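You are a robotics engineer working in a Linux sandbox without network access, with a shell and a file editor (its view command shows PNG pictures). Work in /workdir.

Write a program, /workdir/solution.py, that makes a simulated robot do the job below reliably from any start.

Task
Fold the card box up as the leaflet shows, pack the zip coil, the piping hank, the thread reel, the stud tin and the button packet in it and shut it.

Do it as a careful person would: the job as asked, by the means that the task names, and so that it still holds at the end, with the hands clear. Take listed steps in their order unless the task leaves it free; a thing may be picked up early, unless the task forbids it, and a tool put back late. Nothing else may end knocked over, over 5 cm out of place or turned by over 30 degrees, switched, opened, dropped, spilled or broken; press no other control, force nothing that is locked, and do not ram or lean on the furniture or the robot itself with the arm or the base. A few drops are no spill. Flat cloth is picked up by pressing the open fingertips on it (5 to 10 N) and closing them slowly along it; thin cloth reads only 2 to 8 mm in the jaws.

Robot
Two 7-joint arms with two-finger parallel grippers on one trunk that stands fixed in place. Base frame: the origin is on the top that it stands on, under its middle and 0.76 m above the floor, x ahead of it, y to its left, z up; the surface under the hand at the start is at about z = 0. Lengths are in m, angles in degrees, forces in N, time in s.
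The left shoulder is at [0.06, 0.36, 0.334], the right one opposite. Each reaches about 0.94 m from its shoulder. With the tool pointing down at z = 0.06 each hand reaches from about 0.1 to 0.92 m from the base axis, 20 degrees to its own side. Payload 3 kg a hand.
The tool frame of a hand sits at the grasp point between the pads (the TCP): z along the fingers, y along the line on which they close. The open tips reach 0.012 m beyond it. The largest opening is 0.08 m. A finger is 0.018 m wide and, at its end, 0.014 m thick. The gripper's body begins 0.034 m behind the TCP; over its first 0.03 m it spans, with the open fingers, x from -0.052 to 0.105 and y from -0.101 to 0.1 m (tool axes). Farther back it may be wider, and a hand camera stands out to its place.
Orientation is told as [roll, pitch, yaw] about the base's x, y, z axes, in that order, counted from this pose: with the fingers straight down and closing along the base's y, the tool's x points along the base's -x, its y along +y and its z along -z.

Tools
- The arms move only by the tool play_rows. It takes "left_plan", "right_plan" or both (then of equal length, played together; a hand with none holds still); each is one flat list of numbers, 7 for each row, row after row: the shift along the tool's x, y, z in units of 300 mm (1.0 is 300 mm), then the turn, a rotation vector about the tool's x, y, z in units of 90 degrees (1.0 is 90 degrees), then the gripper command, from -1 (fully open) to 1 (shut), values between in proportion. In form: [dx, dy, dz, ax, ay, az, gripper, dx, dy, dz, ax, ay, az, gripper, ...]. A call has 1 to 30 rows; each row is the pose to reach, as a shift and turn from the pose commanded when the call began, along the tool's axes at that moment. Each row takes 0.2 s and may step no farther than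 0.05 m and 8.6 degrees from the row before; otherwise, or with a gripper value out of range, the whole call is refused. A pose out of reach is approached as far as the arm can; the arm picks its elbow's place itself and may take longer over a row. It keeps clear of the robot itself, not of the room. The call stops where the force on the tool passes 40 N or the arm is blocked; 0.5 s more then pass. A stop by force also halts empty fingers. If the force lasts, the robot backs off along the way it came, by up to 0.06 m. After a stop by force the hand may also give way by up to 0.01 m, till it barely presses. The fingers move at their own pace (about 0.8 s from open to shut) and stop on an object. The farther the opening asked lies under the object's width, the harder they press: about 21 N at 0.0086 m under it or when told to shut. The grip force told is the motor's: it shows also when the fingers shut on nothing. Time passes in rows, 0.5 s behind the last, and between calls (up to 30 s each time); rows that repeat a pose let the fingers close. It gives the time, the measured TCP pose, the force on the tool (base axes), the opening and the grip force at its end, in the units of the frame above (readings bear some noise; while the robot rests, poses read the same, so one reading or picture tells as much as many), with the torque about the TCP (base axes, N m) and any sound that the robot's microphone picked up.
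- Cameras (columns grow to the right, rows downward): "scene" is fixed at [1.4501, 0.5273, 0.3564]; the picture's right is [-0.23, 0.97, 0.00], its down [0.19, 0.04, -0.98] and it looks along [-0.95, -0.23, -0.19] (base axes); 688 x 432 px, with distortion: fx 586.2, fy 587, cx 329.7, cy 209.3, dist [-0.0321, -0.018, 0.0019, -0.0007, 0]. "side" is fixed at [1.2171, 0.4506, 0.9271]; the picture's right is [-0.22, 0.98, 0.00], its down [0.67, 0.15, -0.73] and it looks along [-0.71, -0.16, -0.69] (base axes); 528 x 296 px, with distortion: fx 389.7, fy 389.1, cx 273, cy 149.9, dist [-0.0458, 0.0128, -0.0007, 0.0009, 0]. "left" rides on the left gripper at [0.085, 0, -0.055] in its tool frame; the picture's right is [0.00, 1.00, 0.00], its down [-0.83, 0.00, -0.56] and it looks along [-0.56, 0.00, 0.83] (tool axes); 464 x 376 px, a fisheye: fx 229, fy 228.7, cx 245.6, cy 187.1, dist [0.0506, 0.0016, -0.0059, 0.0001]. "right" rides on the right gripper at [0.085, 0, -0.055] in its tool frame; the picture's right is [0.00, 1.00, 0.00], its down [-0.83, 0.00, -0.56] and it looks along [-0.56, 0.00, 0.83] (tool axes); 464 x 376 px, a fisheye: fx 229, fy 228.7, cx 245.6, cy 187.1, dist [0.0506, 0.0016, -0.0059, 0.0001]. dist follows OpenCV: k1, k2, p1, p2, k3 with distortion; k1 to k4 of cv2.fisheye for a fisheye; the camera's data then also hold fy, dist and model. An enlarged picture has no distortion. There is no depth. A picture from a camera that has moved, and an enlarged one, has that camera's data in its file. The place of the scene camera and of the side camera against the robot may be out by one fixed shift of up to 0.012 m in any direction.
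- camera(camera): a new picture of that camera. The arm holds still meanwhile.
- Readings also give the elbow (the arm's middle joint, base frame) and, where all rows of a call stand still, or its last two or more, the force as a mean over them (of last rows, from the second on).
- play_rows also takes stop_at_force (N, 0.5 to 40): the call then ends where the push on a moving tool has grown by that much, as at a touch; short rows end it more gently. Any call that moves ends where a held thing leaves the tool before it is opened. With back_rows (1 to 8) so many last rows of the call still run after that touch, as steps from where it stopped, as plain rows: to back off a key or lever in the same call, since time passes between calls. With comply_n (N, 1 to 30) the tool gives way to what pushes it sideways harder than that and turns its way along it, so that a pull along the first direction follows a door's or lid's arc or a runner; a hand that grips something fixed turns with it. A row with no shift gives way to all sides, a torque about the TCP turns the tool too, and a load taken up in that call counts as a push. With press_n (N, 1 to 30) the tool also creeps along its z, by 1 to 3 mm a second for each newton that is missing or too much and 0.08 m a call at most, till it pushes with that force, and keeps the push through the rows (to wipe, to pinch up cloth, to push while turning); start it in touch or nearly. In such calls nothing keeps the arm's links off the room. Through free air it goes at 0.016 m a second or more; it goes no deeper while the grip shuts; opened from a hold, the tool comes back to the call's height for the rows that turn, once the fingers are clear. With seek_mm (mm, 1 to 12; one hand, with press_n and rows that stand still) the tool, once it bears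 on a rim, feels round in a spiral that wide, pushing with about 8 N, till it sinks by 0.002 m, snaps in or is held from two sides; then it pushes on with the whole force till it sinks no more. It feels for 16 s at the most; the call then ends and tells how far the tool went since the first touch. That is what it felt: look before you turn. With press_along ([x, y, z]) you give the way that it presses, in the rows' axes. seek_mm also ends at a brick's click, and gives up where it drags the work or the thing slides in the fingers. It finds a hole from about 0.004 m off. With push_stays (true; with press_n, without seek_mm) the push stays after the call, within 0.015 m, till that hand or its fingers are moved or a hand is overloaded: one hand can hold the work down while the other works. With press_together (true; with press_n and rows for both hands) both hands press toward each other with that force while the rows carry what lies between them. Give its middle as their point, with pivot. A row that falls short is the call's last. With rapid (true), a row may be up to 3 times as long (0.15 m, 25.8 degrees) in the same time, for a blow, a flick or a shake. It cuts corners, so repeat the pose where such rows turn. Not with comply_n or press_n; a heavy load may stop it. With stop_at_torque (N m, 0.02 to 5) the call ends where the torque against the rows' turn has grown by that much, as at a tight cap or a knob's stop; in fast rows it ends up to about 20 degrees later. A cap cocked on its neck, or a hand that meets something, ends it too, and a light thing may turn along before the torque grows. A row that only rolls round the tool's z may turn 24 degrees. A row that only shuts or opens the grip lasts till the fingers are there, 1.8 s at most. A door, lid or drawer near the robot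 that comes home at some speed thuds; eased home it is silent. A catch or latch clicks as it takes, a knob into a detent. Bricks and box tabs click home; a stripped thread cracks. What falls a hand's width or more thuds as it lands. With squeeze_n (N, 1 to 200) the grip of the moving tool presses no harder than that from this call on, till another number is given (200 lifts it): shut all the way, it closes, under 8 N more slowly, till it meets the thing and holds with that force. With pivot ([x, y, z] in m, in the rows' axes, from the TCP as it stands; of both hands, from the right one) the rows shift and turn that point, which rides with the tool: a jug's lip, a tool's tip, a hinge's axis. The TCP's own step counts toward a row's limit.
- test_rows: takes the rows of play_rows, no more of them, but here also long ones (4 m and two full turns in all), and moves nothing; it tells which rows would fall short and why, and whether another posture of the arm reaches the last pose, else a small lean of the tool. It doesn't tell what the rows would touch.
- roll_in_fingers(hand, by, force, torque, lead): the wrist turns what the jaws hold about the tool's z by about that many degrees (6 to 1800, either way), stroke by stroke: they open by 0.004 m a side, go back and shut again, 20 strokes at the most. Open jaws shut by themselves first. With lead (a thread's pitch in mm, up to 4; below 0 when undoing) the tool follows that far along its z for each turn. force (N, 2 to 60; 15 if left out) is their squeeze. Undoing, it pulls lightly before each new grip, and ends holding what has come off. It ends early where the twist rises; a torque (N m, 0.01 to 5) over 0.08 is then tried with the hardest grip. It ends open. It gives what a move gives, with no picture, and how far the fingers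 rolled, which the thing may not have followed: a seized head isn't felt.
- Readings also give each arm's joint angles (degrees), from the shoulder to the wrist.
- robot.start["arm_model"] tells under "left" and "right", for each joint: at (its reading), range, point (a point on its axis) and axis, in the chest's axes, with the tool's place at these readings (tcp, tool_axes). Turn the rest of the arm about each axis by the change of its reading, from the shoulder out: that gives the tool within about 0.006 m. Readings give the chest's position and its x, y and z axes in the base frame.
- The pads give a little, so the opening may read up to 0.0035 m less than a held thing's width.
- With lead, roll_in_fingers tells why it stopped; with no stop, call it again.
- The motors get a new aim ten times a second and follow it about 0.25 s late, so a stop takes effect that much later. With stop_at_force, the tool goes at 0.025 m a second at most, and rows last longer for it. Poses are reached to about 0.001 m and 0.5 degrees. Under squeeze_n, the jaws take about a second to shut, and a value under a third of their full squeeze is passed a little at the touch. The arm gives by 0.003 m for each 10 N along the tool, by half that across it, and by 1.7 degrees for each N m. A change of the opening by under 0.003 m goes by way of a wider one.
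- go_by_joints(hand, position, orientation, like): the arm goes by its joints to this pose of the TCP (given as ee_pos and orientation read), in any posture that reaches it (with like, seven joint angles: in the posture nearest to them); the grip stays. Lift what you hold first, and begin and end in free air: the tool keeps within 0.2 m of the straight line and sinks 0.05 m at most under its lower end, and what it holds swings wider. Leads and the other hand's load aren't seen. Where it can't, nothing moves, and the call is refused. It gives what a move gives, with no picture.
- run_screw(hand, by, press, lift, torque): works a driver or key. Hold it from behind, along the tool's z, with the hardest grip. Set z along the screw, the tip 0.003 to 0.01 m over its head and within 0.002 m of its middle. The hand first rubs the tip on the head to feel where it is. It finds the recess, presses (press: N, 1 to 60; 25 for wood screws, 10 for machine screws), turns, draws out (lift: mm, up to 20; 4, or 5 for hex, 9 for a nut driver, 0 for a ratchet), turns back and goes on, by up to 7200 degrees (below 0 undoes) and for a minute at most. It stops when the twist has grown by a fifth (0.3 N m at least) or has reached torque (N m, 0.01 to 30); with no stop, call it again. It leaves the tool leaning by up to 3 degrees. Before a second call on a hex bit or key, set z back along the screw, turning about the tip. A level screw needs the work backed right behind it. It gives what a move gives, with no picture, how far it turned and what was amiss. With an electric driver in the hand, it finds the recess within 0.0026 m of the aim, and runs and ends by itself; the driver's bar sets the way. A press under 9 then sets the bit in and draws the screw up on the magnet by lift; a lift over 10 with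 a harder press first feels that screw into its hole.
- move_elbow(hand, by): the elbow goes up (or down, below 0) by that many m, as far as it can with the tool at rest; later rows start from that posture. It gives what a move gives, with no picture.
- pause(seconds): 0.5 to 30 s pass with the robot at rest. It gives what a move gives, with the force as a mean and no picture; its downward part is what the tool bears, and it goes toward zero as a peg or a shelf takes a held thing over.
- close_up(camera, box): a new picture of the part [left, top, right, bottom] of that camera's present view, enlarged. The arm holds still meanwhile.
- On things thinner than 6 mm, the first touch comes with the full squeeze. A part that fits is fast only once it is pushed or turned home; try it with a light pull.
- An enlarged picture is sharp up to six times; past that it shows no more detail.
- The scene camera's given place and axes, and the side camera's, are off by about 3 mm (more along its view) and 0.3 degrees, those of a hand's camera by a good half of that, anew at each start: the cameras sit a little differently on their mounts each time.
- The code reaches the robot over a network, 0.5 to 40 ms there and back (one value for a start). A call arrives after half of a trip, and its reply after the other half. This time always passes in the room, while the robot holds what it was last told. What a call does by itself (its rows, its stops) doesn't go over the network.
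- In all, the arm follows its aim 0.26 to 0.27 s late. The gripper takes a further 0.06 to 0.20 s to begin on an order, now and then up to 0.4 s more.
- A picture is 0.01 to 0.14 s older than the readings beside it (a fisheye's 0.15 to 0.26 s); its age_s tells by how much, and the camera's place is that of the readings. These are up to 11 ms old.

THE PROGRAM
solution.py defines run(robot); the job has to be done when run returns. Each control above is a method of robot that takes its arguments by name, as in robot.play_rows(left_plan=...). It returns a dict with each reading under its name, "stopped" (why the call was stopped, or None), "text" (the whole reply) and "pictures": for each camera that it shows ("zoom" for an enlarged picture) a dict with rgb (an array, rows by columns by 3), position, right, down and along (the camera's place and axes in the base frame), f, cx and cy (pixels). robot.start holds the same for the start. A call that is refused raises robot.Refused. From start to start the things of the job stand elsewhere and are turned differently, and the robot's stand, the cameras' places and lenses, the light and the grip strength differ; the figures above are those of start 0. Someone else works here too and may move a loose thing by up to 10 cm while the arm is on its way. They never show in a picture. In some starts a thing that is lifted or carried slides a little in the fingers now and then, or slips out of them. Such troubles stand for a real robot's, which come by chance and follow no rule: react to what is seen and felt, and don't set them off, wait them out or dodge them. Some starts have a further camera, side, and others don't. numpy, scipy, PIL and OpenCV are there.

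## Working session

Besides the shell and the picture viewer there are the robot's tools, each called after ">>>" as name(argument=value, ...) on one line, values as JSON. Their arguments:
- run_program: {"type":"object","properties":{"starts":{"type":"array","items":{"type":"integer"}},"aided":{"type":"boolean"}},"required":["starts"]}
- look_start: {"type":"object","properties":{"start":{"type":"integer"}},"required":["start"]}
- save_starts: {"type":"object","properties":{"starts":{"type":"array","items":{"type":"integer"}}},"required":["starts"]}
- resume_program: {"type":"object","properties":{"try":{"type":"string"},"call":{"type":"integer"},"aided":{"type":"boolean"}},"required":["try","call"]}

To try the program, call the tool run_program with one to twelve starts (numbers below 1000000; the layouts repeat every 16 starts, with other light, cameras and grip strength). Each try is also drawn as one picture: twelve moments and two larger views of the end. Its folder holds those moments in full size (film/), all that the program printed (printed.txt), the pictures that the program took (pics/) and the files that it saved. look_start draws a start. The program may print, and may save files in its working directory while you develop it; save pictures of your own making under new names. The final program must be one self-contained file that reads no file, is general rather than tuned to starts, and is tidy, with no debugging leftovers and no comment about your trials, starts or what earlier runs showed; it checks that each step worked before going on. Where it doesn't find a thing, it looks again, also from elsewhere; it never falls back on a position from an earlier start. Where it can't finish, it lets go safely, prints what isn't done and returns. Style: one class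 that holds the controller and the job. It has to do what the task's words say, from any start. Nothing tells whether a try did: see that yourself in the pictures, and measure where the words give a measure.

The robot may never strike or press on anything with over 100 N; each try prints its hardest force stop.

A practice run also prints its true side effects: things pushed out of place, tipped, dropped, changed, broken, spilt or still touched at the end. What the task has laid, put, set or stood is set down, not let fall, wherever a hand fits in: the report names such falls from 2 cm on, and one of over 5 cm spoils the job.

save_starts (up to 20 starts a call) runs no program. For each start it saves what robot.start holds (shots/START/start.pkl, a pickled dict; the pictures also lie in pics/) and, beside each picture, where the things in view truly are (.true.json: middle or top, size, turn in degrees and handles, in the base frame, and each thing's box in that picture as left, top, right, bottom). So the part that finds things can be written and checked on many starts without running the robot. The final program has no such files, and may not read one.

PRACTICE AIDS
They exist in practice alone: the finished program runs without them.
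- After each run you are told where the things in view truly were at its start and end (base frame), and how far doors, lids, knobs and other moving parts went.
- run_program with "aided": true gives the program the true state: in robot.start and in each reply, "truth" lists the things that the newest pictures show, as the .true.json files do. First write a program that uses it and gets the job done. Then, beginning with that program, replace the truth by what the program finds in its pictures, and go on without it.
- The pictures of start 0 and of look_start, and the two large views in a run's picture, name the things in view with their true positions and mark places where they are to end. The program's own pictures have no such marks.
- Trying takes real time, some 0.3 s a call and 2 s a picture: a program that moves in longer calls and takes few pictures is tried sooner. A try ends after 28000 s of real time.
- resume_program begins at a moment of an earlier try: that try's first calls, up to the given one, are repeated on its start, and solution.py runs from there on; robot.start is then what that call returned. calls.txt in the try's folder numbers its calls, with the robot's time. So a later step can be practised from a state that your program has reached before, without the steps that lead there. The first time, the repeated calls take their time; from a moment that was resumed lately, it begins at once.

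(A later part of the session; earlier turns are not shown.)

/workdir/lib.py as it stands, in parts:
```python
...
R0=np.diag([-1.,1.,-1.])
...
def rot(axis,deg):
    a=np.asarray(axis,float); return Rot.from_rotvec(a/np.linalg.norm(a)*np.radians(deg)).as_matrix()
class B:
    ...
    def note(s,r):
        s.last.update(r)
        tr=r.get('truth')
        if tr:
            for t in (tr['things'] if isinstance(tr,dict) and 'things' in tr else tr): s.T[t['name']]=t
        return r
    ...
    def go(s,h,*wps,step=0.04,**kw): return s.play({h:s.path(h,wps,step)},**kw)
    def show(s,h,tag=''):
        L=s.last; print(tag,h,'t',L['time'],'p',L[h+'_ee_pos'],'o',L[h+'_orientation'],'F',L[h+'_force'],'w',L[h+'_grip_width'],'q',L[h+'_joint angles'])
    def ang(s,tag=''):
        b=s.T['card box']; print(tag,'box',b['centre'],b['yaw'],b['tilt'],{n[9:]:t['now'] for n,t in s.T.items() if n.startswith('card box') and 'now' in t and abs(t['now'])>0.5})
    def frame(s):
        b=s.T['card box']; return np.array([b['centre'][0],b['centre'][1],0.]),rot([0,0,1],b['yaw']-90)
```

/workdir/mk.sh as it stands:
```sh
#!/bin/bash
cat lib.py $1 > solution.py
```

>>> run_program(starts=[4], aided=true)

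```text
start 4: the program ran to its end; ended at 3 s after 21 calls; force stops 0; side effects: none; picture: runs/003_start4/film.png
truly, at the start (base frame, m): card box middle [0.279, 0.179, 0.002], turned 112.0 degrees; zip coil middle [0.6, 0.366, 0.017], turned -175.0 degrees; card box inside top [0.278, 0.178, 0.003], turned 112.0 degrees; piping hank middle [0.607, 0.276, 0.016], turned -175.0 degrees; thread reel middle [0.527, 0.32, 0.018], turned -175.0 degrees; stud tin middle [0.538, 0.211, 0.015], turned -175.0 degrees; button packet middle [0.615, 0.182, 0.016], turned -175.0 degrees; card box right front ear middle [0.335, 0.34, 0.002], turned to -0.0 degrees (shut 90.0, open 0.0); card box inner wall middle [0.439, 0.245, 0.002], turned to -0.0 degrees (shut 90.0, open 0.0); card box wall top middle [0.412, 0.233, 0.002], turned to -0.0 degrees (shut 90.0, open 0.0); card box front wall middle [0.384, 0.222, 0.002], turned to -0.0 degrees (shut 90.0, open 0.0); card box right side middle [0.231, 0.297, 0.002], turned to 0.0 degrees (shut 90.0, open 0.0); leaflet middle [0.391, -0.145, 0.133], turned 172.0 degrees; card box left front ear middle [0.432, 0.103, 0.002], turned to -0.0 degrees (shut 90.0, open 0.0); notions tray middle [0.571, 0.274, 0.006], turned -175.0 degrees; iron heat dial middle [0.92, -0.035, 0.087], turned to 0.0 degrees (shut 0.0, open 270.0)
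truly, at the end (base frame, m): card box middle [0.279, 0.179, 0.002], turned 112.0 degrees; zip coil middle [0.6, 0.366, 0.017], turned -175.0 degrees; card box inside top [0.278, 0.178, 0.003], turned 112.0 degrees; piping hank middle [0.607, 0.276, 0.016], turned -175.0 degrees; thread reel middle [0.527, 0.32, 0.018], turned -175.0 degrees; stud tin middle [0.538, 0.211, 0.015], turned -175.0 degrees; button packet middle [0.615, 0.182, 0.016], turned -175.0 degrees; card box front wall middle [0.384, 0.222, 0.002], turned to -0.0 degrees (shut 90.0, open 0.0); card box wall top middle [0.412, 0.233, 0.002], turned to -0.0 degrees (shut 90.0, open 0.0); card box right side middle [0.231, 0.297, 0.002], turned to 0.0 degrees (shut 90.0, open 0.0); card box back wall middle [0.175, 0.136, 0.002], turned to -0.0 degrees (shut 90.0, open 0.0); card box left side middle [0.328, 0.06, 0.002], turned to 0.0 degrees (shut 90.0, open 0.0); card box right front ear middle [0.335, 0.34, 0.002], turned to -0.0 degrees (shut 90.0, open 0.0); card box inner wall middle [0.439, 0.245, 0.002], turned to -0.0 degrees (shut 90.0, open 0.0); card box left front ear middle [0.432, 0.103, 0.002], turned to -0.0 degrees (shut 90.0, open 0.0); card box right back ear middle [0.127, 0.254, 0.002], turned to 0.0 degrees (shut 90.0, open 0.0)
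truly, parts that move: card box right front ear turns from 90 (shut) to 0 (open) degrees: -0 at the start, -0 to -0 on the way, -0 at the end; card box inner wall turns from 90 (shut) to 0 (open) degrees: -0 at the start, -0 to -0 on the way, -0 at the end; card box wall top turns from 90 (shut) to 0 (open) degrees: -0 at the start, -0 to -0 on the way, -0 at the end; card box front wall turns from 90 (shut) to 0 (open) degrees: -0 at the start, -0 to -0 on the way, -0 at the end; card box right side turns from 90 (shut) to 0 (open) degrees: 0 at the start, 0 to 0 on the way, 0 at the end; card box left front ear turns from 90 (shut) to 0 (open) degrees: -0 at the start, -0 to -0 on the way, -0 at the end; iron heat dial turns from 0 (shut) to 270 (open) degrees: 0 at the start, 0 to 0 on the way, 0 at the end; card box left side turns from 90 (shut) to 0 (open) degrees: 0 at the start, 0 to 0 on the way, 0 at the end
time', 'left_ee_pos', 'left_orientation', 'left_force', 'left_torque', 'left_grip_width', 'left_grasp_force', 'left_joint angles', 'left_elbow', 'right_ee_pos', 'right_orientation', 'right_force', 'right_torque', 'right_grip_width', 'right_grasp_force', 'right_joint angles', 'right_elbow', "left joints allow a turn about the tool's z of", 'chest position', 'chest axes', 'truth', 'pictures']) dict_keys([])
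1.4771077632904053
taken
2.56 times; it has an f, cx and cy of its own
{'name': 'card box', 'centre': [0.279, 0.179, 0.002], 'size': [0.203, 0.173, 0.003], 'yaw': 112.0, 'tilt': 0, 'foot_top_z': [0.0, 0.003]}
{'name': 'card box inside', 'top': [0.278, 0.178, 0.003], 'size': [0.176, 0.136], 'yaw': 112.0}
{'name': 'card box right front ear', 'centre': [0.335, 0.34, 0.002], 'handles': [[0.357, 0.345, 0.002]], 'moves': 'turns', 'axis': [0.38, -0.92, 0.0], 'pivot': [0.307, 0.329, 0.002], 'now': -0.0, 'shut_open': [90.0, 0.0]}
{'name': 'card box inner wall', 'centre': [0.439, 0.245, 0.002], 'handles': [[0.456, 0.251, 0.002]], 'moves': 'turns', 'axis': [0.38, -0.92, 0.0], 'pivot': [0.415, 0.235, 0.002], 'now': -0.0, 'shut_open': [90.0, 0.0]}
{'name': 'card box wall top', 'centre': [0.412, 0.233, 0.002], 'moves': 'turns', 'axis': [0.38, -0.92, 0.0], 'pivot': [0.408, 0.232, 0.002], 'now': -0.0, 'shut_open': [90.0, 0.0]}
{'name': 'card box front wall', 'centre': [0.384, 0.222, 0.002], 'moves': 'turns', 'axis': [0.38, -0.92, 0.0], 'pivot': [0.359, 0.212, 0.002], 'now': -0.0, 'shut_open': [90.0, 0.0]}
{'name': 'card box right side', 'centre': [0.231, 0.297, 0.002], 'moves': 'turns', 'axis': [0.92, 0.38, 0.0], 'pivot': [0.241, 0.273, 0.002], 'now': 0.0, 'shut_open': [90.0, 0.0]}
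{'name': 'card box left front ear', 'centre': [0.432, 0.103, 0.002], 'handles': [[0.449, 0.122, 0.002]], 'moves': 'turns', 'axis': [0.38, -0.92, 0.0], 'pivot': [0.405, 0.091, 0.002], 'now': -0.0, 'shut_open': [90.0, 0.0]}
{'name': 'card box left side', 'centre': [0.328, 0.06, 0.002], 'moves': 'turns', 'axis': [-0.92, -0.38, 0.0], 'pivot': [0.318, 0.085, 0.002], 'now': 0.0, 'shut_open': [90.0, 0.0]}
{'name': 'card box back wall', 'centre': [0.175, 0.136, 0.002], 'moves': 'turns', 'axis': [-0.38, 0.92, 0.0], 'pivot': [0.199, 0.146, 0.002], 'now': -0.0, 'shut_open': [90.0, 0.0]}
{'name': 'card box right back ear', 'centre': [0.127, 0.254, 0.002], 'handles': [[0.107, 0.242, 0.002]], 'moves': 'turns', 'axis': [-0.38, 0.92, 0.0], 'pivot': [0.153, 0.266, 0.002], 'now': 0.0, 'shut_open': [90.0, 0.0]}
```

```bash
cd /workdir; head -c 2500 runs/003_start4/printed.txt; ls runs/003_start4/pics | grep png | tr '\n' ' '; cat > mont.py <<'E'
import sys,glob
from PIL import Image,ImageDraw
def mont(fs,out,cols=3,scale=1.0):
    ims=[Image.open(f).convert('RGB') for f in fs]
    ims=[m.resize((int(m.width*scale),int(m.height*scale)),Image.LANCZOS) for m in ims]
    w=max(m.width for m in ims);h=max(m.height for m in ims)
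    W=Image.new('RGB',(w*cols,h*((len(ims)+cols-1)//cols)))
    for i,m in enumerate(ims):
        ImageDraw.Draw(m).text((3,3),fs[i].split('/')[-1][:-4],fill=(255,255,0))
        W.paste(m,((i%cols)*w,(i//cols)*h))
    W.save(out)
if __name__=='__main__':
    mont(sys.argv[3:],'w/m.png',int(sys.argv[1]),float(sys.argv[2]))
E
python3 mont.py 3 1 runs/003_start4/pics/00[1234]_*.png runs/003_start4/pics/01[34]*.png
```

```text
<class 'list'>
1.6235978603363037
time: 1.9
left_ee_pos: [0.3312, 0.1997, 0.2502]
left_orientation: [0.4, 33.8, 0.2]
left_force: [-0.2, -0.1, -0.5]
left_torque: [-0.03, 0.01, 0.0]
left_grip_width: 0.0801
left_grasp_force: 0.0
left_joint angles: [3.8, -15.2, 18.9, 145.5, 16.1, 81.8, 13.8]
left_elbow: [0.0491, 0.3342, 0.6579]
right_ee_pos: [0.6058, 0.0163, 0.2588]
right_orientation: [0.0, 0.0, 0.0]
right_force: [0.2, 0.0, -0.9]
right_torque: [0.0, 0.02, -0.01]
right_grip_width: 0.0801
right_grasp_force: 0.1
right_joint angles: [29.9, 23.8, 5.4, 96.9, -2.5, 59.4, 36.1]
right_elbow: [0.2323, -0.2506, 0.5905]
left joints allow a turn about the tool's z of: [230.0, -110.0]
chest position: [-0.0, 0.0, 0.3339]
chest axes: [[1.0, -0.0001, 0.0], [0.0001, 1.0, 0.0], [0.0, 0.0, 1.0]]
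dict_keys(['stopped', 'text', 'time', 'left_ee_pos', 'left_orientation', 'left_force', 'left_torque', 'left_grip_width', 'left_grasp_force', 'left_joint angles', 'left_elbow', 'right_ee_pos', 'right_orientation', 'right_force', 'right_torque', 'right_grip_width', 'right_grasp_force', 'right_joint angles', 'right_elbow', "left joints allow a turn about the tool's z of", 'chest position', 'chest axes', 'truth', 'pictures']) dict_keys([])
1.4771077632904053
taken
2.56 times; it has an f, cx and cy of its own
{'name': 'card box', 'centre': [0.279, 0.179, 0.002], 'size': [0.203, 0.173, 0.003], 'yaw': 112.0, 'tilt': 0, 'foot_top_z': [0.0, 0.003]}
{'name': 'card box inside', 'top': [0.278, 0.178, 0.003], 'size': [0.176, 0.136], 'yaw': 112.0}
{'name': 'card box right front ear', 'centre': [0.335, 0.34, 0.002], 'handles': [[0.357, 0.345, 0.002]], 'moves': 'turns', 'axis': [0.38, -0.92, 0.0], 'pivot': [0.307, 0.329, 0.002], 'now': -0.0, 'shut_open': [90.0, 0.0]}
{'name': 'card box inner wall', 'centre': [0.439, 0.245, 0.002], 'handles': [[0.456, 0.251, 0.002]], 'moves': 'turns', 'axis': [0.38, -0.92, 0.0], 'pivot': [0.415, 0.235, 0.002], 'now': -0.0, 'shut_open': [90.0, 0.0]}
{'name': 'card box wall top', 'centre': [0.412, 0.233, 0.002], 'moves': 'turns', 'axis': [0.38, -0.92, 0.0], 'pivot': [0.408, 0.232, 0.002], 'now': -0.0, 'shut_open': [90.0, 0.0]}
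{'name': 'card box front wall', 'centre': [0.384, 0.222, 0.002], 'moves': 'turns', 'axis': [0.38, -0.92, 0.0], 'pivot': [0.359, 0.212, 0.002], 'now': -0.0, 'shut_open': [90.0, 0.0]}
{'name': 'card box right side', 'centre': [0.231, 0.297, 0.002], 'moves': 'turns', 'axis': [0.92, 0.38, 0.0], 'pivot': [0.241, 0.273, 0.002], 'now': 0.0, 'shut_open': [90000_left.png 000_right.png 000_scene.png 000_side.png 001_zoom.png 002_zoom.png 004_left.png 005_zoom.png 006_zoom.png 007_zoom.png 008_zoom.png 009_zoom.png 010_zoom.png 011_zoom.png 012_zoom.png 013_zoom.png 015_left.png 016_zoom.png 017_zoom.png 018_zoom.png 019_zoom.png 020_zoom.png 021_zoom.png 
```

View /workdir/w/m.png

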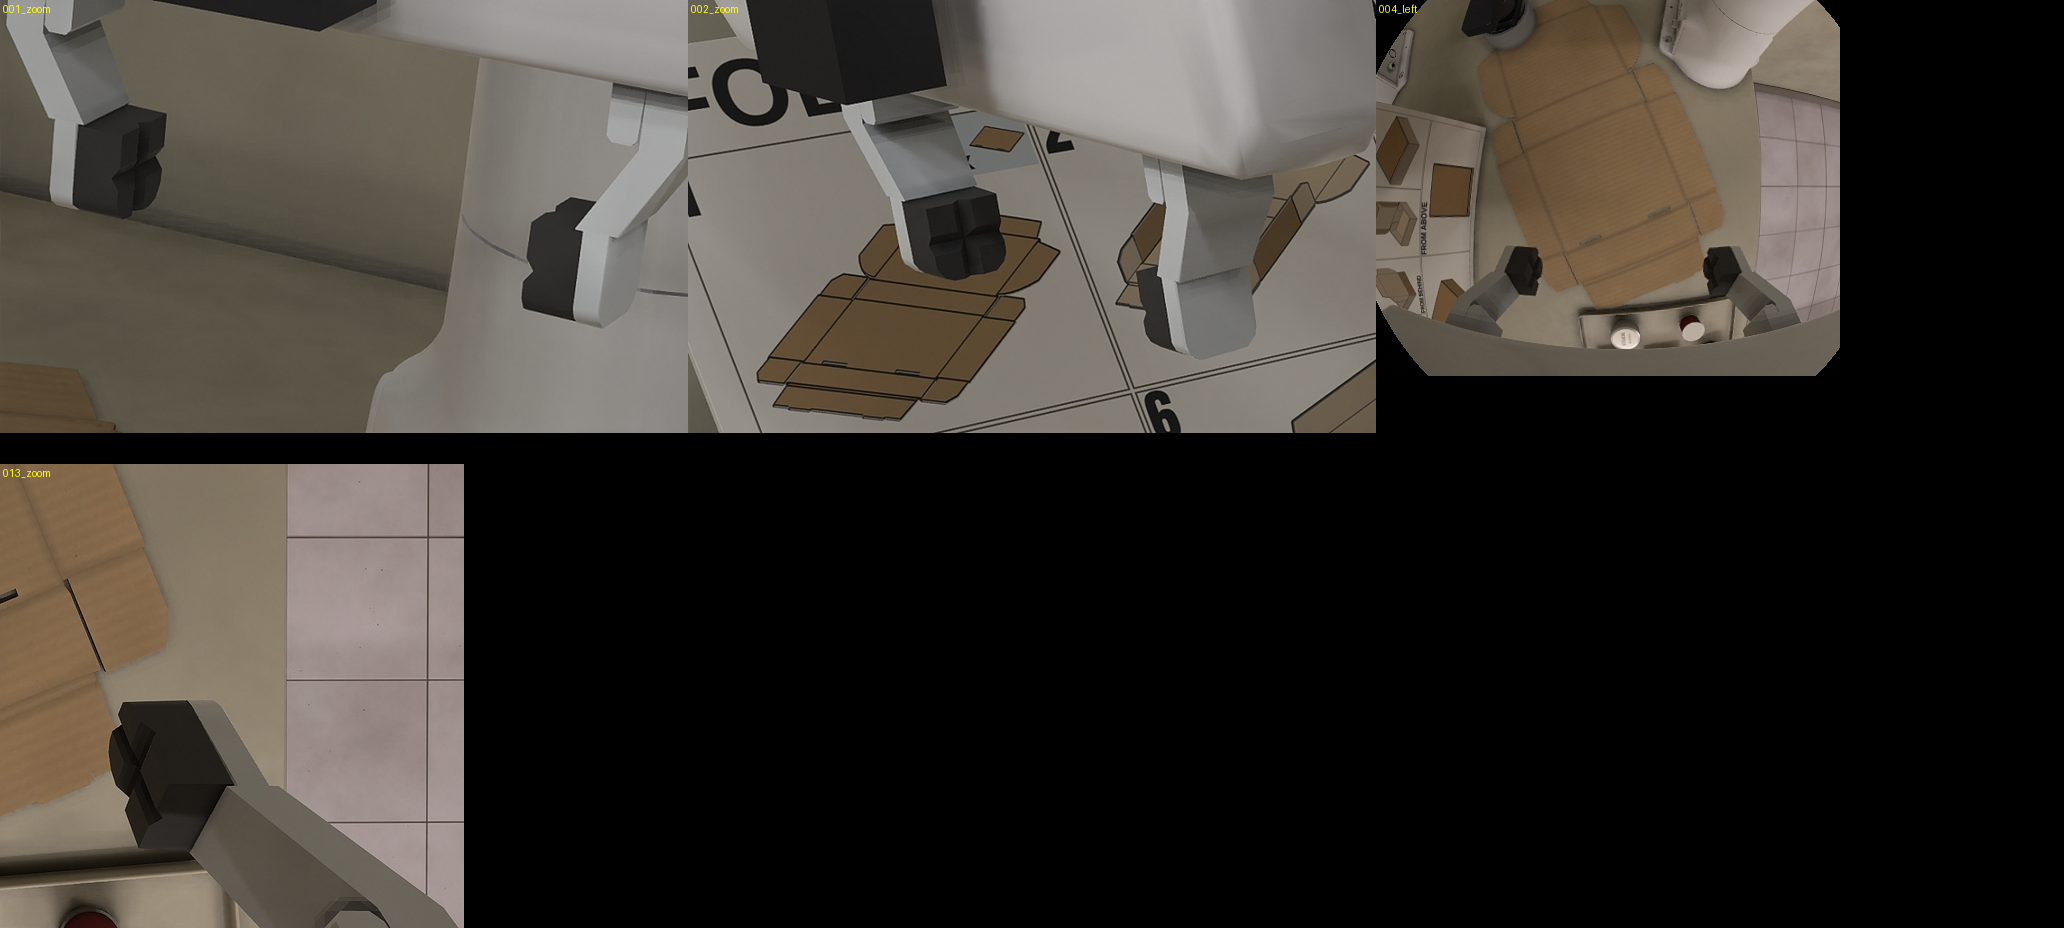

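```bash
cd /workdir; cat > cam.py <<'E'
import numpy as np, cv2, json, glob
from PIL import Image
def load(f):
    d=json.load(open(f[:-4]+'.json')); d={k:(np.array(v) if isinstance(v,list) else v) for k,v in d.items()}
    d['rgb']=np.array(Image.open(f).convert('RGB')); return d
def project(pic,P):
    d=np.asarray(P,float)-pic['position']
    x,y,z=d@pic['right'],d@pic['down'],d@pic['along']
    k=pic.get('dist')
    if pic.get('model')=='fisheye':
        r=np.hypot(x,y)+1e-12; t=np.arctan2(r,z); t2=t*t
        s=t*(1+t2*(k[0]+t2*(k[1]+t2*(k[2]+t2*k[3]))))/r; a,b=x*s,y*s
    else:
        z=np.maximum(z,1e-6); a,b=x/z,y/z
        if k is not None:
            r2=np.minimum(a*a+b*b,2); g=1+r2*(k[0]+r2*(k[1]+r2*k[4]))
            a,b=a*g+2*k[2]*a*b+k[3]*(r2+2*a*a),b*g+k[2]*(r2+2*b*b)+2*k[3]*a*b
    return np.stack([pic['f']*a+pic['cx'],pic.get('fy',pic['f'])*b+pic['cy']],-1)
def ortho(pic,c,yaw,us,vs,z):
    a=np.radians(yaw);U,V=np.meshgrid(us,vs)
    P=np.stack([c[0]+U*np.cos(a)-V*np.sin(a),c[1]+U*np.sin(a)+V*np.cos(a),np.full_like(U,z)],-1)
    px=project(pic,P).astype(np.float32)
    h,w=pic['rgb'].shape[:2]
    ok=(px[...,0]>=0)&(px[...,0]<w-1)&(px[...,1]>=0)&(px[...,1]<h-1)
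    return cv2.remap(pic['rgb'],px[...,0],px[...,1],cv2.INTER_LINEAR),ok
E
python3 -c "
from cam import *
us=np.arange(-0.38,0.23,1/3000);vs=np.arange(0.18,-0.18,-1/3000)
out=np.zeros((len(vs),len(us),3),np.uint8)
for n in [4,5,8,11,7,13,10,6,12,9,16,18,20]:
    f=glob.glob(f'runs/003_start4/pics/{n:03d}_*.png')[0]
    im,ok=ortho(load(f),[0.279,0.179],22.2,us,vs,0.003); out[ok]=im[ok]
out=np.clip((out.astype(float)-40)*1.6,0,255).astype(np.uint8)
for u in np.arange(-0.38,0.23,0.01):
    x=int(round((u+0.38)*3000)); big=round(u*100)%5==0
    cv2.line(out,(x,0),(x,25 if big else 10),(255,255,0)); cv2.line(out,(x,530),(x,550 if big else 540),(0,0,255))
    if big: cv2.putText(out,'%d'%round(u*1000),(x+2,35),0,0.5,(255,255,0))
for v in np.arange(-0.18,0.18,0.01):
    y=int(round((0.18-v)*3000)); big=round(v*100)%5==0
    cv2.line(out,(0,y),(25 if big else 10,y),(255,255,0))
    if big: cv2.putText(out,'%d'%round(v*1000),(28,y),0,0.5,(255,255,0))
Image.fromarray(out).save('w/o.png')
"
```

```text
(no output)
```

View /workdir/w/o.png

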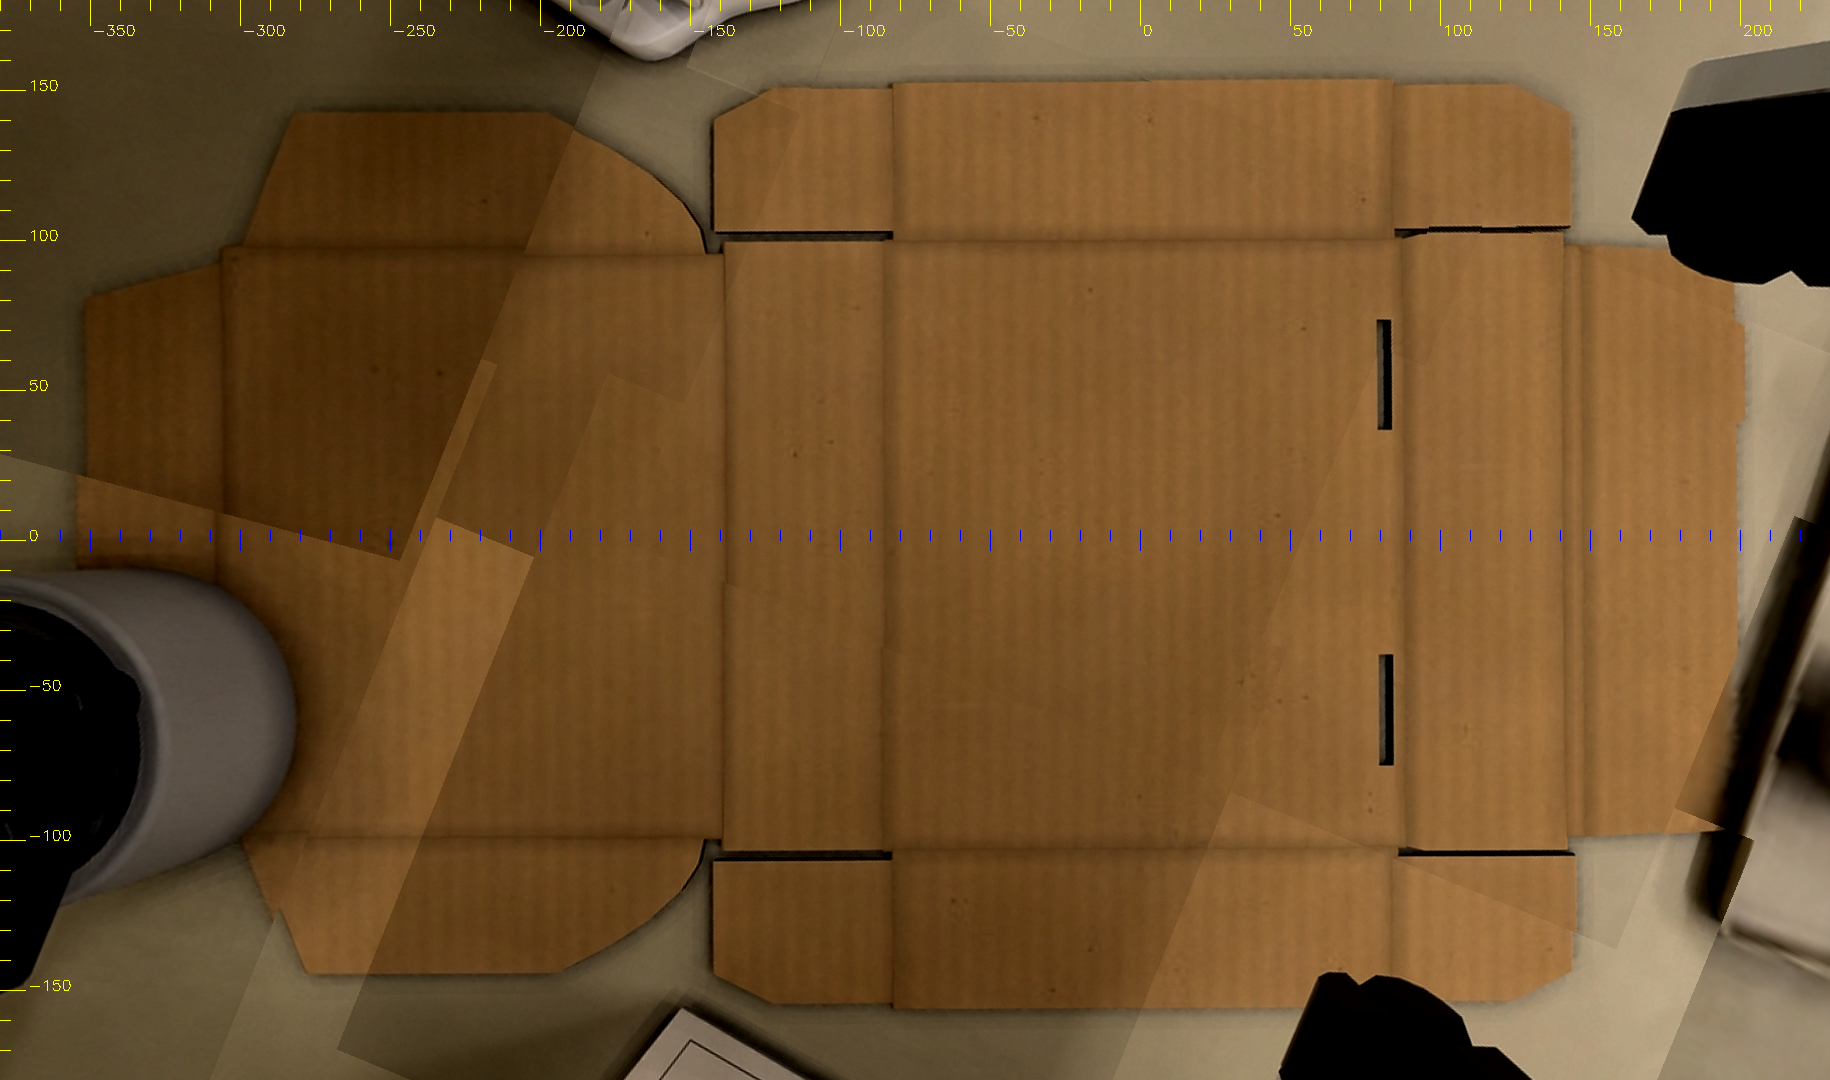

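```bash
cd /workdir
cat > e.py <<'E'
def gw(w): return 1-2*w/0.08
def run(robot):
    b=B(robot); h='left'
    c,F=b.frame()
    P=lambda u,v,z: c+F@np.array([u,v,z])
    b.go('right',([0.5,0.0,0.35],None))
    b.go(h,(P(0.05,0,0.1),F@R0,1),(P(0.05,0,0.022),))
    b.show(h)
    b.go(h,(P(0.05,0,0.008),),step=0.002,stop_at_force=3); b.show(h,'touch')
    b.note(robot.pause(seconds=1)); b.show(h,'pause'); b.ang()
    p=b.cmd[h][0]
    for dz in (0.0005,0.001,0.0015,0.002):
        b.go(h,(p-[0,0,dz],)); b.show(h,dz)
    p=b.cmd[h][0]
    for k in range(1,4):
        b.go(h,(p+[0.005*k,-0.005*k,0],),step=0.005); b.show(h,'drag'); b.ang()
    b.go(h,(b.cmd[h][0]+[0,0,0.05],None,-1)); b.show(h,'up'); b.note(robot.camera(camera='side')); b.ang()
    c,F=b.frame()
    # inner finger on the floor, outer beyond the edge
    w=0.066
    b.go(h,(P(0.03,0.0985+w/2-0.004,0.06),F@R0,gw(w)),(P(0.03,0.0985+w/2-0.004,0.02),None,gw(w)))
    hinge=P(0.03,0.1015,0.0015); ax=F[:,0]
    R=rot(ax,-2.5)@F@R0
    b.go(h,(P(0.03,0.0985+w/2-0.004,0.0128),R),step=0.002); b.show(h,'down'); b.ang()
    p=b.cmd[h][0]
    b.go(h,(p,None,1),squeeze_n=5); b.show(h,'sq'); b.ang()
    b.note(robot.pause(seconds=1)); b.show(h,'pause'); b.ang()
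    b.note(robot.close_up(camera='scene',box=[330,200,450,300]))
    for a in (5,10,15,20):
        Q=rot(ax,a)
        b.go(h,(hinge+Q@(p-hinge),Q@R)); b.show(h,a); b.ang()
    b.note(robot.close_up(camera='scene',box=[330,200,450,300]))
E
./mk.sh e.py
cat > last.sh <<'E'
#!/bin/bash
ls -d runs/* | tail -1
E
chmod +x last.sh
```

```text
(no output)
```

>>> run_program(starts=[0], aided=true)

```text
start 0: the program ran to its end; ended at 26 s after 23 calls; force stops 3, the hardest at 40 N; side effects: none; picture: runs/004_start0/film.png
truly, at the start (base frame, m): card box middle [0.252, 0.255, 0.002], turned 87.0 degrees; zip coil middle [0.609, 0.349, 0.017], turned 171.0 degrees; card box inside top [0.251, 0.255, 0.003], turned 87.0 degrees; piping hank middle [0.595, 0.26, 0.016], turned 171.0 degrees; thread reel middle [0.528, 0.322, 0.018], turned 171.0 degrees; stud tin middle [0.512, 0.213, 0.015], turned 171.0 degrees; button packet middle [0.58, 0.166, 0.016], turned 171.0 degrees; card box right front ear middle [0.371, 0.377, 0.002], turned to -0.0 degrees (shut 90.0, open 0.0); card box right side middle [0.258, 0.383, 0.002], turned to 0.0 degrees (shut 90.0, open 0.0); card box left front ear middle [0.359, 0.122, 0.002], turned to -0.0 degrees (shut 90.0, open 0.0); card box inner wall middle [0.425, 0.247, 0.002], turned to -0.0 degrees (shut 90.0, open 0.0); card box wall top middle [0.395, 0.248, 0.002], turned to -0.0 degrees (shut 90.0, open 0.0); card box front wall middle [0.366, 0.249, 0.002], turned to -0.0 degrees (shut 90.0, open 0.0); leaflet middle [0.301, -0.117, 0.133], turned 172.0 degrees; notions tray middle [0.559, 0.266, 0.006], turned 171.0 degrees; card box right back ear middle [0.146, 0.388, 0.002],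 turned to 0.0 degrees (shut 90.0, open 0.0)
truly, at the end (base frame, m): card box middle [0.255, 0.254, 0.002], turned 87.0 degrees; zip coil middle [0.609, 0.349, 0.017], turned 171.0 degrees; card box inside top [0.254, 0.255, 0.003], turned 87.0 degrees; piping hank middle [0.595, 0.26, 0.016], turned 171.0 degrees; thread reel middle [0.528, 0.322, 0.018], turned 171.0 degrees; stud tin middle [0.512, 0.213, 0.015], turned 171.0 degrees; button packet middle [0.58, 0.166, 0.016], turned 171.0 degrees; card box right side middle [0.261, 0.382, 0.002], turned to 0.0 degrees (shut 90.0, open 0.0); card box right front ear middle [0.374, 0.377, 0.002], turned to 0.0 degrees (shut 90.0, open 0.0); card box front wall middle [0.368, 0.249, 0.002], turned to 0.0 degrees (shut 90.0, open 0.0); card box wall top middle [0.398, 0.248, 0.002], turned to -0.0 degrees (shut 90.0, open 0.0); card box right back ear middle [0.149, 0.388, 0.002], turned to 0.0 degrees (shut 90.0, open 0.0); card box inner wall middle [0.428, 0.246, 0.002], turned to -0.0 degrees (shut 90.0, open 0.0); card box back wall middle [0.142, 0.26, 0.002], turned to 0.0 degrees (shut 90.0, open 0.0); card box left side middle [0.249, 0.126, 0.002], turned to 0.0 degrees (shut 90.0, open 0.0); card box left front ear middle [0.362, 0.121, 0.002], turned to 0.0 degrees (shut 90.0, open 0.0)
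truly, parts that move: card box right front ear turns from 90 (shut) to 0 (open) degrees: -0 at the start, -0 to -0 on the way, 0 at the end; card box right side turns from 90 (shut) to 0 (open) degrees: 0 at the start, 0 to 0 on the way, 0 at the end; card box left front ear turns from 90 (shut) to 0 (open) degrees: -0 at the start, -0 to -0 on the way, 0 at the end; card box inner wall turns from 90 (shut) to 0 (open) degrees: -0 at the start, -0 to -0 on the way, -0 at the end; card box wall top turns from 90 (shut) to 0 (open) degrees: -0 at the start, -0 to -0 on the way, -0 at the end; card box front wall turns from 90 (shut) to 0 (open) degrees: -0 at the start, -0 to -0 on the way, 0 at the end; card box right back ear turns from 90 (shut) to 0 (open) degrees: 0 at the start, 0 to 0 on the way, 0 at the end; card box left side turns from 90 (shut) to 0 (open) degrees: 0 at the start, 0 to 0 on the way, 0 at the end
.0 q [-59.3, -49.8, 116.8, 164.8, 103.5, 44.5, -42.6]
STOP stopped in row 2 (left hand): the force on the tool passed its limit at 40 N (the readings are from after the stop); the commanded pose is now the measured one
drag left t 11.2 p [0.3059, 0.2478, 0.0164] o [0.0, 0.0, -2.9] F [0.8, -0.3, -0.2] w 0.0 q [-59.2, -49.7, 116.4, 164.3, 102.6, 44.4, -41.8]
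 box [0.253, 0.255, 0.002] 87.0 0 {}
STOP stopped in row 2 (left hand): the force on the tool passed its limit at 40 N (the readings are from after the stop); the commanded pose is now the measured one
drag left t 12.1 p [0.3077, 0.2461, 0.0152] o [0.0, 0.1, -2.9] F [0.9, 0.1, 0.8] w 0.0 q [-59.6, -50.0, 116.7, 163.8, 102.3, 44.5, -41.5]
 box [0.254, 0.255, 0.002] 87.0 0 {}
STOP stopped in row 3 (left hand): the force on the tool passed its limit at 40 N (the readings are from after the stop); the commanded pose is now the measured one
drag left t 13.4 p [0.3153, 0.239, 0.0152] o [0.0, 0.0, -2.9] F [-0.8, -0.6, -0.4] w 0.0 q [-60.3, -50.4, 116.6, 162.4, 101.1, 44.7, -40.5]
 box [0.255, 0.254, 0.002] 87.0 0 {}
up left t 14.3 p [0.3138, 0.2378, 0.0648] o [-0.2, 0.0, -2.9] F [-0.4, -0.2, 0.7] w 0.0799 q [-48.3, -44.7, 101.1, 167.3, 88.1, 43.8, -33.1]
 box [0.255, 0.254, 0.002] 87.0 0 {}
down left t 17.1 p [0.2977, 0.3431, 0.0525] o [-2.5, 0.0, -3.2] F [-0.5, -0.8, 0.4] w 0.0658 q [-69.4, -33.2, 102.7, 172.7, 93.7, 34.5, -61.1]
 box [0.255, 0.254, 0.002] 87.0 0 {}
sq left t 22.0 p [0.2976, 0.3431, 0.0528] o [-2.5, 0.0, -3.2] F [-0.7, -0.1, -0.1] w 0.0001 q [-69.2, -33.1, 102.6, 172.7, 93.6, 34.5, -61.0]
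 box [0.255, 0.254, 0.002] 87.0 0 {}
pause left t 23.5 p [0.2976, 0.3431, 0.0528] o [-2.5, 0.0, -3.2] F [0.6, -0.5, -0.1] w 0.0001 q [-69.2, -33.1, 102.6, 172.7, 93.6, 34.5, -61.0]
 box [0.255, 0.254, 0.002] 87.0 0 {}
5 left t 24.3 p [0.2982, 0.3416, 0.0554] o [2.3, 0.1, -3.0] F [0.1, 0.2, -0.5] w 0.0001 q [-65.7, -34.7, 104.1, 172.9, 91.1, 31.7, -53.9]
 box [0.255, 0.254, 0.002] 87.0 0 {}
10 left t 25.0 p [0.2982, 0.34, 0.0578] o [7.7, 0.0, -2.9] F [0.2, -0.1, -0.4] w 0.0001 q [-62.2, -36.8, 106.2, 173.1, 87.7, 29.5, -45.8]
 box [0.255, 0.254, 0.002] 87.0 0 {}
15 left t 25.7 p [0.2982, 0.3388, 0.0594] o [12.4, 0.0, -2.9] F [0.3, 0.5, 0.3] w 0.0001 q [-59.4, -39.1, 108.0, 173.2, 83.5, 28.6, -38.0]
 box [0.255, 0.254, 0.002] 87.0 0 {}
20 left t 26.5 p [0.2982, 0.3368, 0.0616] o [17.6, 0.2, -2.8] F [1.0, -0.7, -0.5] w 0.0001 q [-56.1, -42.4, 109.4, 173.1, 77.7, 29.4, -28.9]
 box [0.255, 0.254, 0.002] 87.0 0 {}
```

```bash
cd /workdir; d=$(./last.sh); cat $d/printed.txt; python3 mont.py 2 1 $d/pics/*zoom.png
```

```text
 left t 4.1 p [0.3037, 0.2498, 0.0211] o [0.0, 0.0, -2.8] F [0.1, -0.2, -0.5] w 0.0 q [-55.7, -52.5, 114.3, 165.3, 102.6, 47.8, -40.4]
STOP stopped in row 5 (left hand): the force on the tool changed by as much as was asked; the commanded pose now lies on the row's line, as far along as the tool got
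touch left t 5.7 p [0.3023, 0.2516, 0.0154] o [0.0, 0.0, -2.8] F [0.3, 0.3, -0.7] w 0.0 q [-59.1, -49.7, 116.8, 164.9, 103.5, 44.4, -42.4]
pause left t 7.2 p [0.3022, 0.2516, 0.0154] o [0.0, 0.0, -2.8] F [0.3, 0.6, 0.1] w 0.0 q [-59.1, -49.7, 116.8, 164.9, 103.5, 44.4, -42.4]
 box [0.252, 0.255, 0.002] 87.0 0 {}
0.0005 left t 7.9 p [0.3022, 0.2527, 0.0153] o [0.0, 0.0, -2.8] F [0.2, -0.1, -0.7] w 0.0 q [-59.1, -49.7, 116.8, 165.0, 103.6, 44.5, -42.6]
0.001 left t 8.6 p [0.3022, 0.2521, 0.0153] o [0.0, 0.0, -2.8] F [-1.6, 1.3, 2.5] w 0.0 q [-59.1, -49.7, 116.8, 164.9, 103.5, 44.4, -42.5]
0.0015 left t 9.3 p [0.3031, 0.2523, 0.0154] o [0.0, 0.0, -2.8] F [-1.4, 0.0, 3.8] w 0.0 q [-59.3, -49.8, 116.8, 164.8, 103.4, 44.5, -42.6]
0.002 left t 10.1 p [0.3031, 0.2523, 0.0154] o [0.0, 0.0, -2.8] F [-1.4, -0.6, 7.0] w 0.0 q [-59.3, -49.8, 116.8, 164.8, 103.5, 44.5, -42.6]
STOP stopped in row 2 (left hand): the force on the tool passed its limit at 40 N (the readings are from after the stop); the commanded pose is now the measured one
drag left t 11.2 p [0.3059, 0.2478, 0.0164] o [0.0, 0.0, -2.9] F [0.8, -0.3, -0.2] w 0.0 q [-59.2, -49.7, 116.4, 164.3, 102.6, 44.4, -41.8]
 box [0.253, 0.255, 0.002] 87.0 0 {}
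STOP stopped in row 2 (left hand): the force on the tool passed its limit at 40 N (the readings are from after the stop); the commanded pose is now the measured one
drag left t 12.1 p [0.3077, 0.2461, 0.0152] o [0.0, 0.1, -2.9] F [0.9, 0.1, 0.8] w 0.0 q [-59.6, -50.0, 116.7, 163.8, 102.3, 44.5, -41.5]
 box [0.254, 0.255, 0.002] 87.0 0 {}
STOP stopped in row 3 (left hand): the force on the tool passed its limit at 40 N (the readings are from after the stop); the commanded pose is now the measured one
drag left t 13.4 p [0.3153, 0.239, 0.0152] o [0.0, 0.0, -2.9] F [-0.8, -0.6, -0.4] w 0.0 q [-60.3, -50.4, 116.6, 162.4, 101.1, 44.7, -40.5]
 box [0.255, 0.254, 0.002] 87.0 0 {}
up left t 14.3 p [0.3138, 0.2378, 0.0648] o [-0.2, 0.0, -2.9] F [-0.4, -0.2, 0.7] w 0.0799 q [-48.3, -44.7, 101.1, 167.3, 88.1, 43.8, -33.1]
 box [0.255, 0.254, 0.002] 87.0 0 {}
down left t 17.1 p [0.2977, 0.3431, 0.0525] o [-2.5, 0.0, -3.2] F [-0.5, -0.8, 0.4] w 0.0658 q [-69.4, -33.2, 102.7, 172.7, 93.7, 34.5, -61.1]
 box [0.255, 0.254, 0.002] 87.0 0 {}
sq left t 22.0 p [0.2976, 0.3431, 0.0528] o [-2.5, 0.0, -3.2] F [-0.7, -0.1, -0.1] w 0.0001 q [-69.2, -33.1, 102.6, 172.7, 93.6, 34.5, -61.0]
 box [0.255, 0.254, 0.002] 87.0 0 {}
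pause left t 23.5 p [0.2976, 0.3431, 0.0528] o [-2.5, 0.0, -3.2] F [0.6, -0.5, -0.1] w 0.0001 q [-69.2, -33.1, 102.6, 172.7, 93.6, 34.5, -61.0]
 box [0.255, 0.254, 0.002] 87.0 0 {}
5 left t 24.3 p [0.2982, 0.3416, 0.0554] o [2.3, 0.1, -3.0] F [0.1, 0.2, -0.5] w 0.0001 q [-65.7, -34.7, 104.1, 172.9, 91.1, 31.7, -53.9]
 box [0.255, 0.254, 0.002] 87.0 0 {}
10 left t 25.0 p [0.2982, 0.34, 0.0578] o [7.7, 0.0, -2.9] F [0.2, -0.1, -0.4] w 0.0001 q [-62.2, -36.8, 106.2, 173.1, 87.7, 29.5, -45.8]
 box [0.255, 0.254, 0.002] 87.0 0 {}
15 left t 25.7 p [0.2982, 0.3388, 0.0594] o [12.4, 0.0, -2.9] F [0.3, 0.5, 0.3] w 0.0001 q [-59.4, -39.1, 108.0, 173.2, 83.5, 28.6, -38.0]
 box [0.255, 0.254, 0.002] 87.0 0 {}
20 left t 26.5 p [0.2982, 0.3368, 0.0616] o [17.6, 0.2, -2.8] F [1.0, -0.7, -0.5] w 0.0001 q [-56.1, -42.4, 109.4, 173.1, 77.7, 29.4, -28.9]
 box [0.255, 0.254, 0.002] 87.0 0 {}
```

View /workdir/w/m.png

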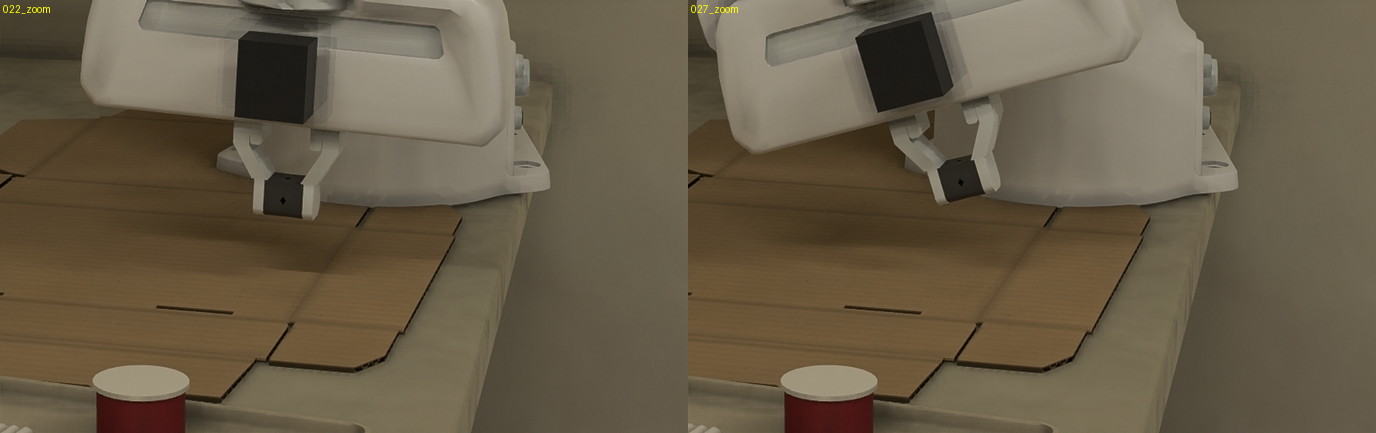

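```bash
cd /workdir; cat > e.py <<'E'
def gw(w): return 1-2*w/0.08
def run(robot):
    b=B(robot); h='right'
    c,F=b.frame()
    P=lambda u,v,z: c+F@np.array([u,v,z])
    b.go('left',([0.35,0.6,0.4],None))
    R=rot([0,0,1],60)@R0
    p=P(0.05,0,0.35)
    b.go(h,(b.cmd[h][0]*[1,1,0]+[0,0,0.35],None,1),(p,R),(P(0.05,0,0.022),))
    b.show(h)
    b.go(h,(P(0.05,0,0.008),),step=0.002,stop_at_force=3); b.show(h,'touch')
    p=b.cmd[h][0]-[0,0,0.001]
    b.go(h,(p,)); b.show(h)
    for k in range(1,8):
        r=b.go(h,(p+[0.001*k*k/2,0,0],),step=0.002); b.show(h,'drag'); b.ang()
        if r['stopped']: break
    b.go(h,(b.cmd[h][0]+[0,0,0.05],)); b.ang()
E
sed -i "s/print(tag,h,'t',L\['time'\],'p'/print(tag,h[0],'p'/; s/,'q',L\[h+'_joint angles'\])/,*(('q',L[h+'_joint angles']) if q else ()))/; s/def show(s,h,tag=''):/def show(s,h,tag='',q=False):/" lib.py
./mk.sh e.py
```

```text
(no output)
```

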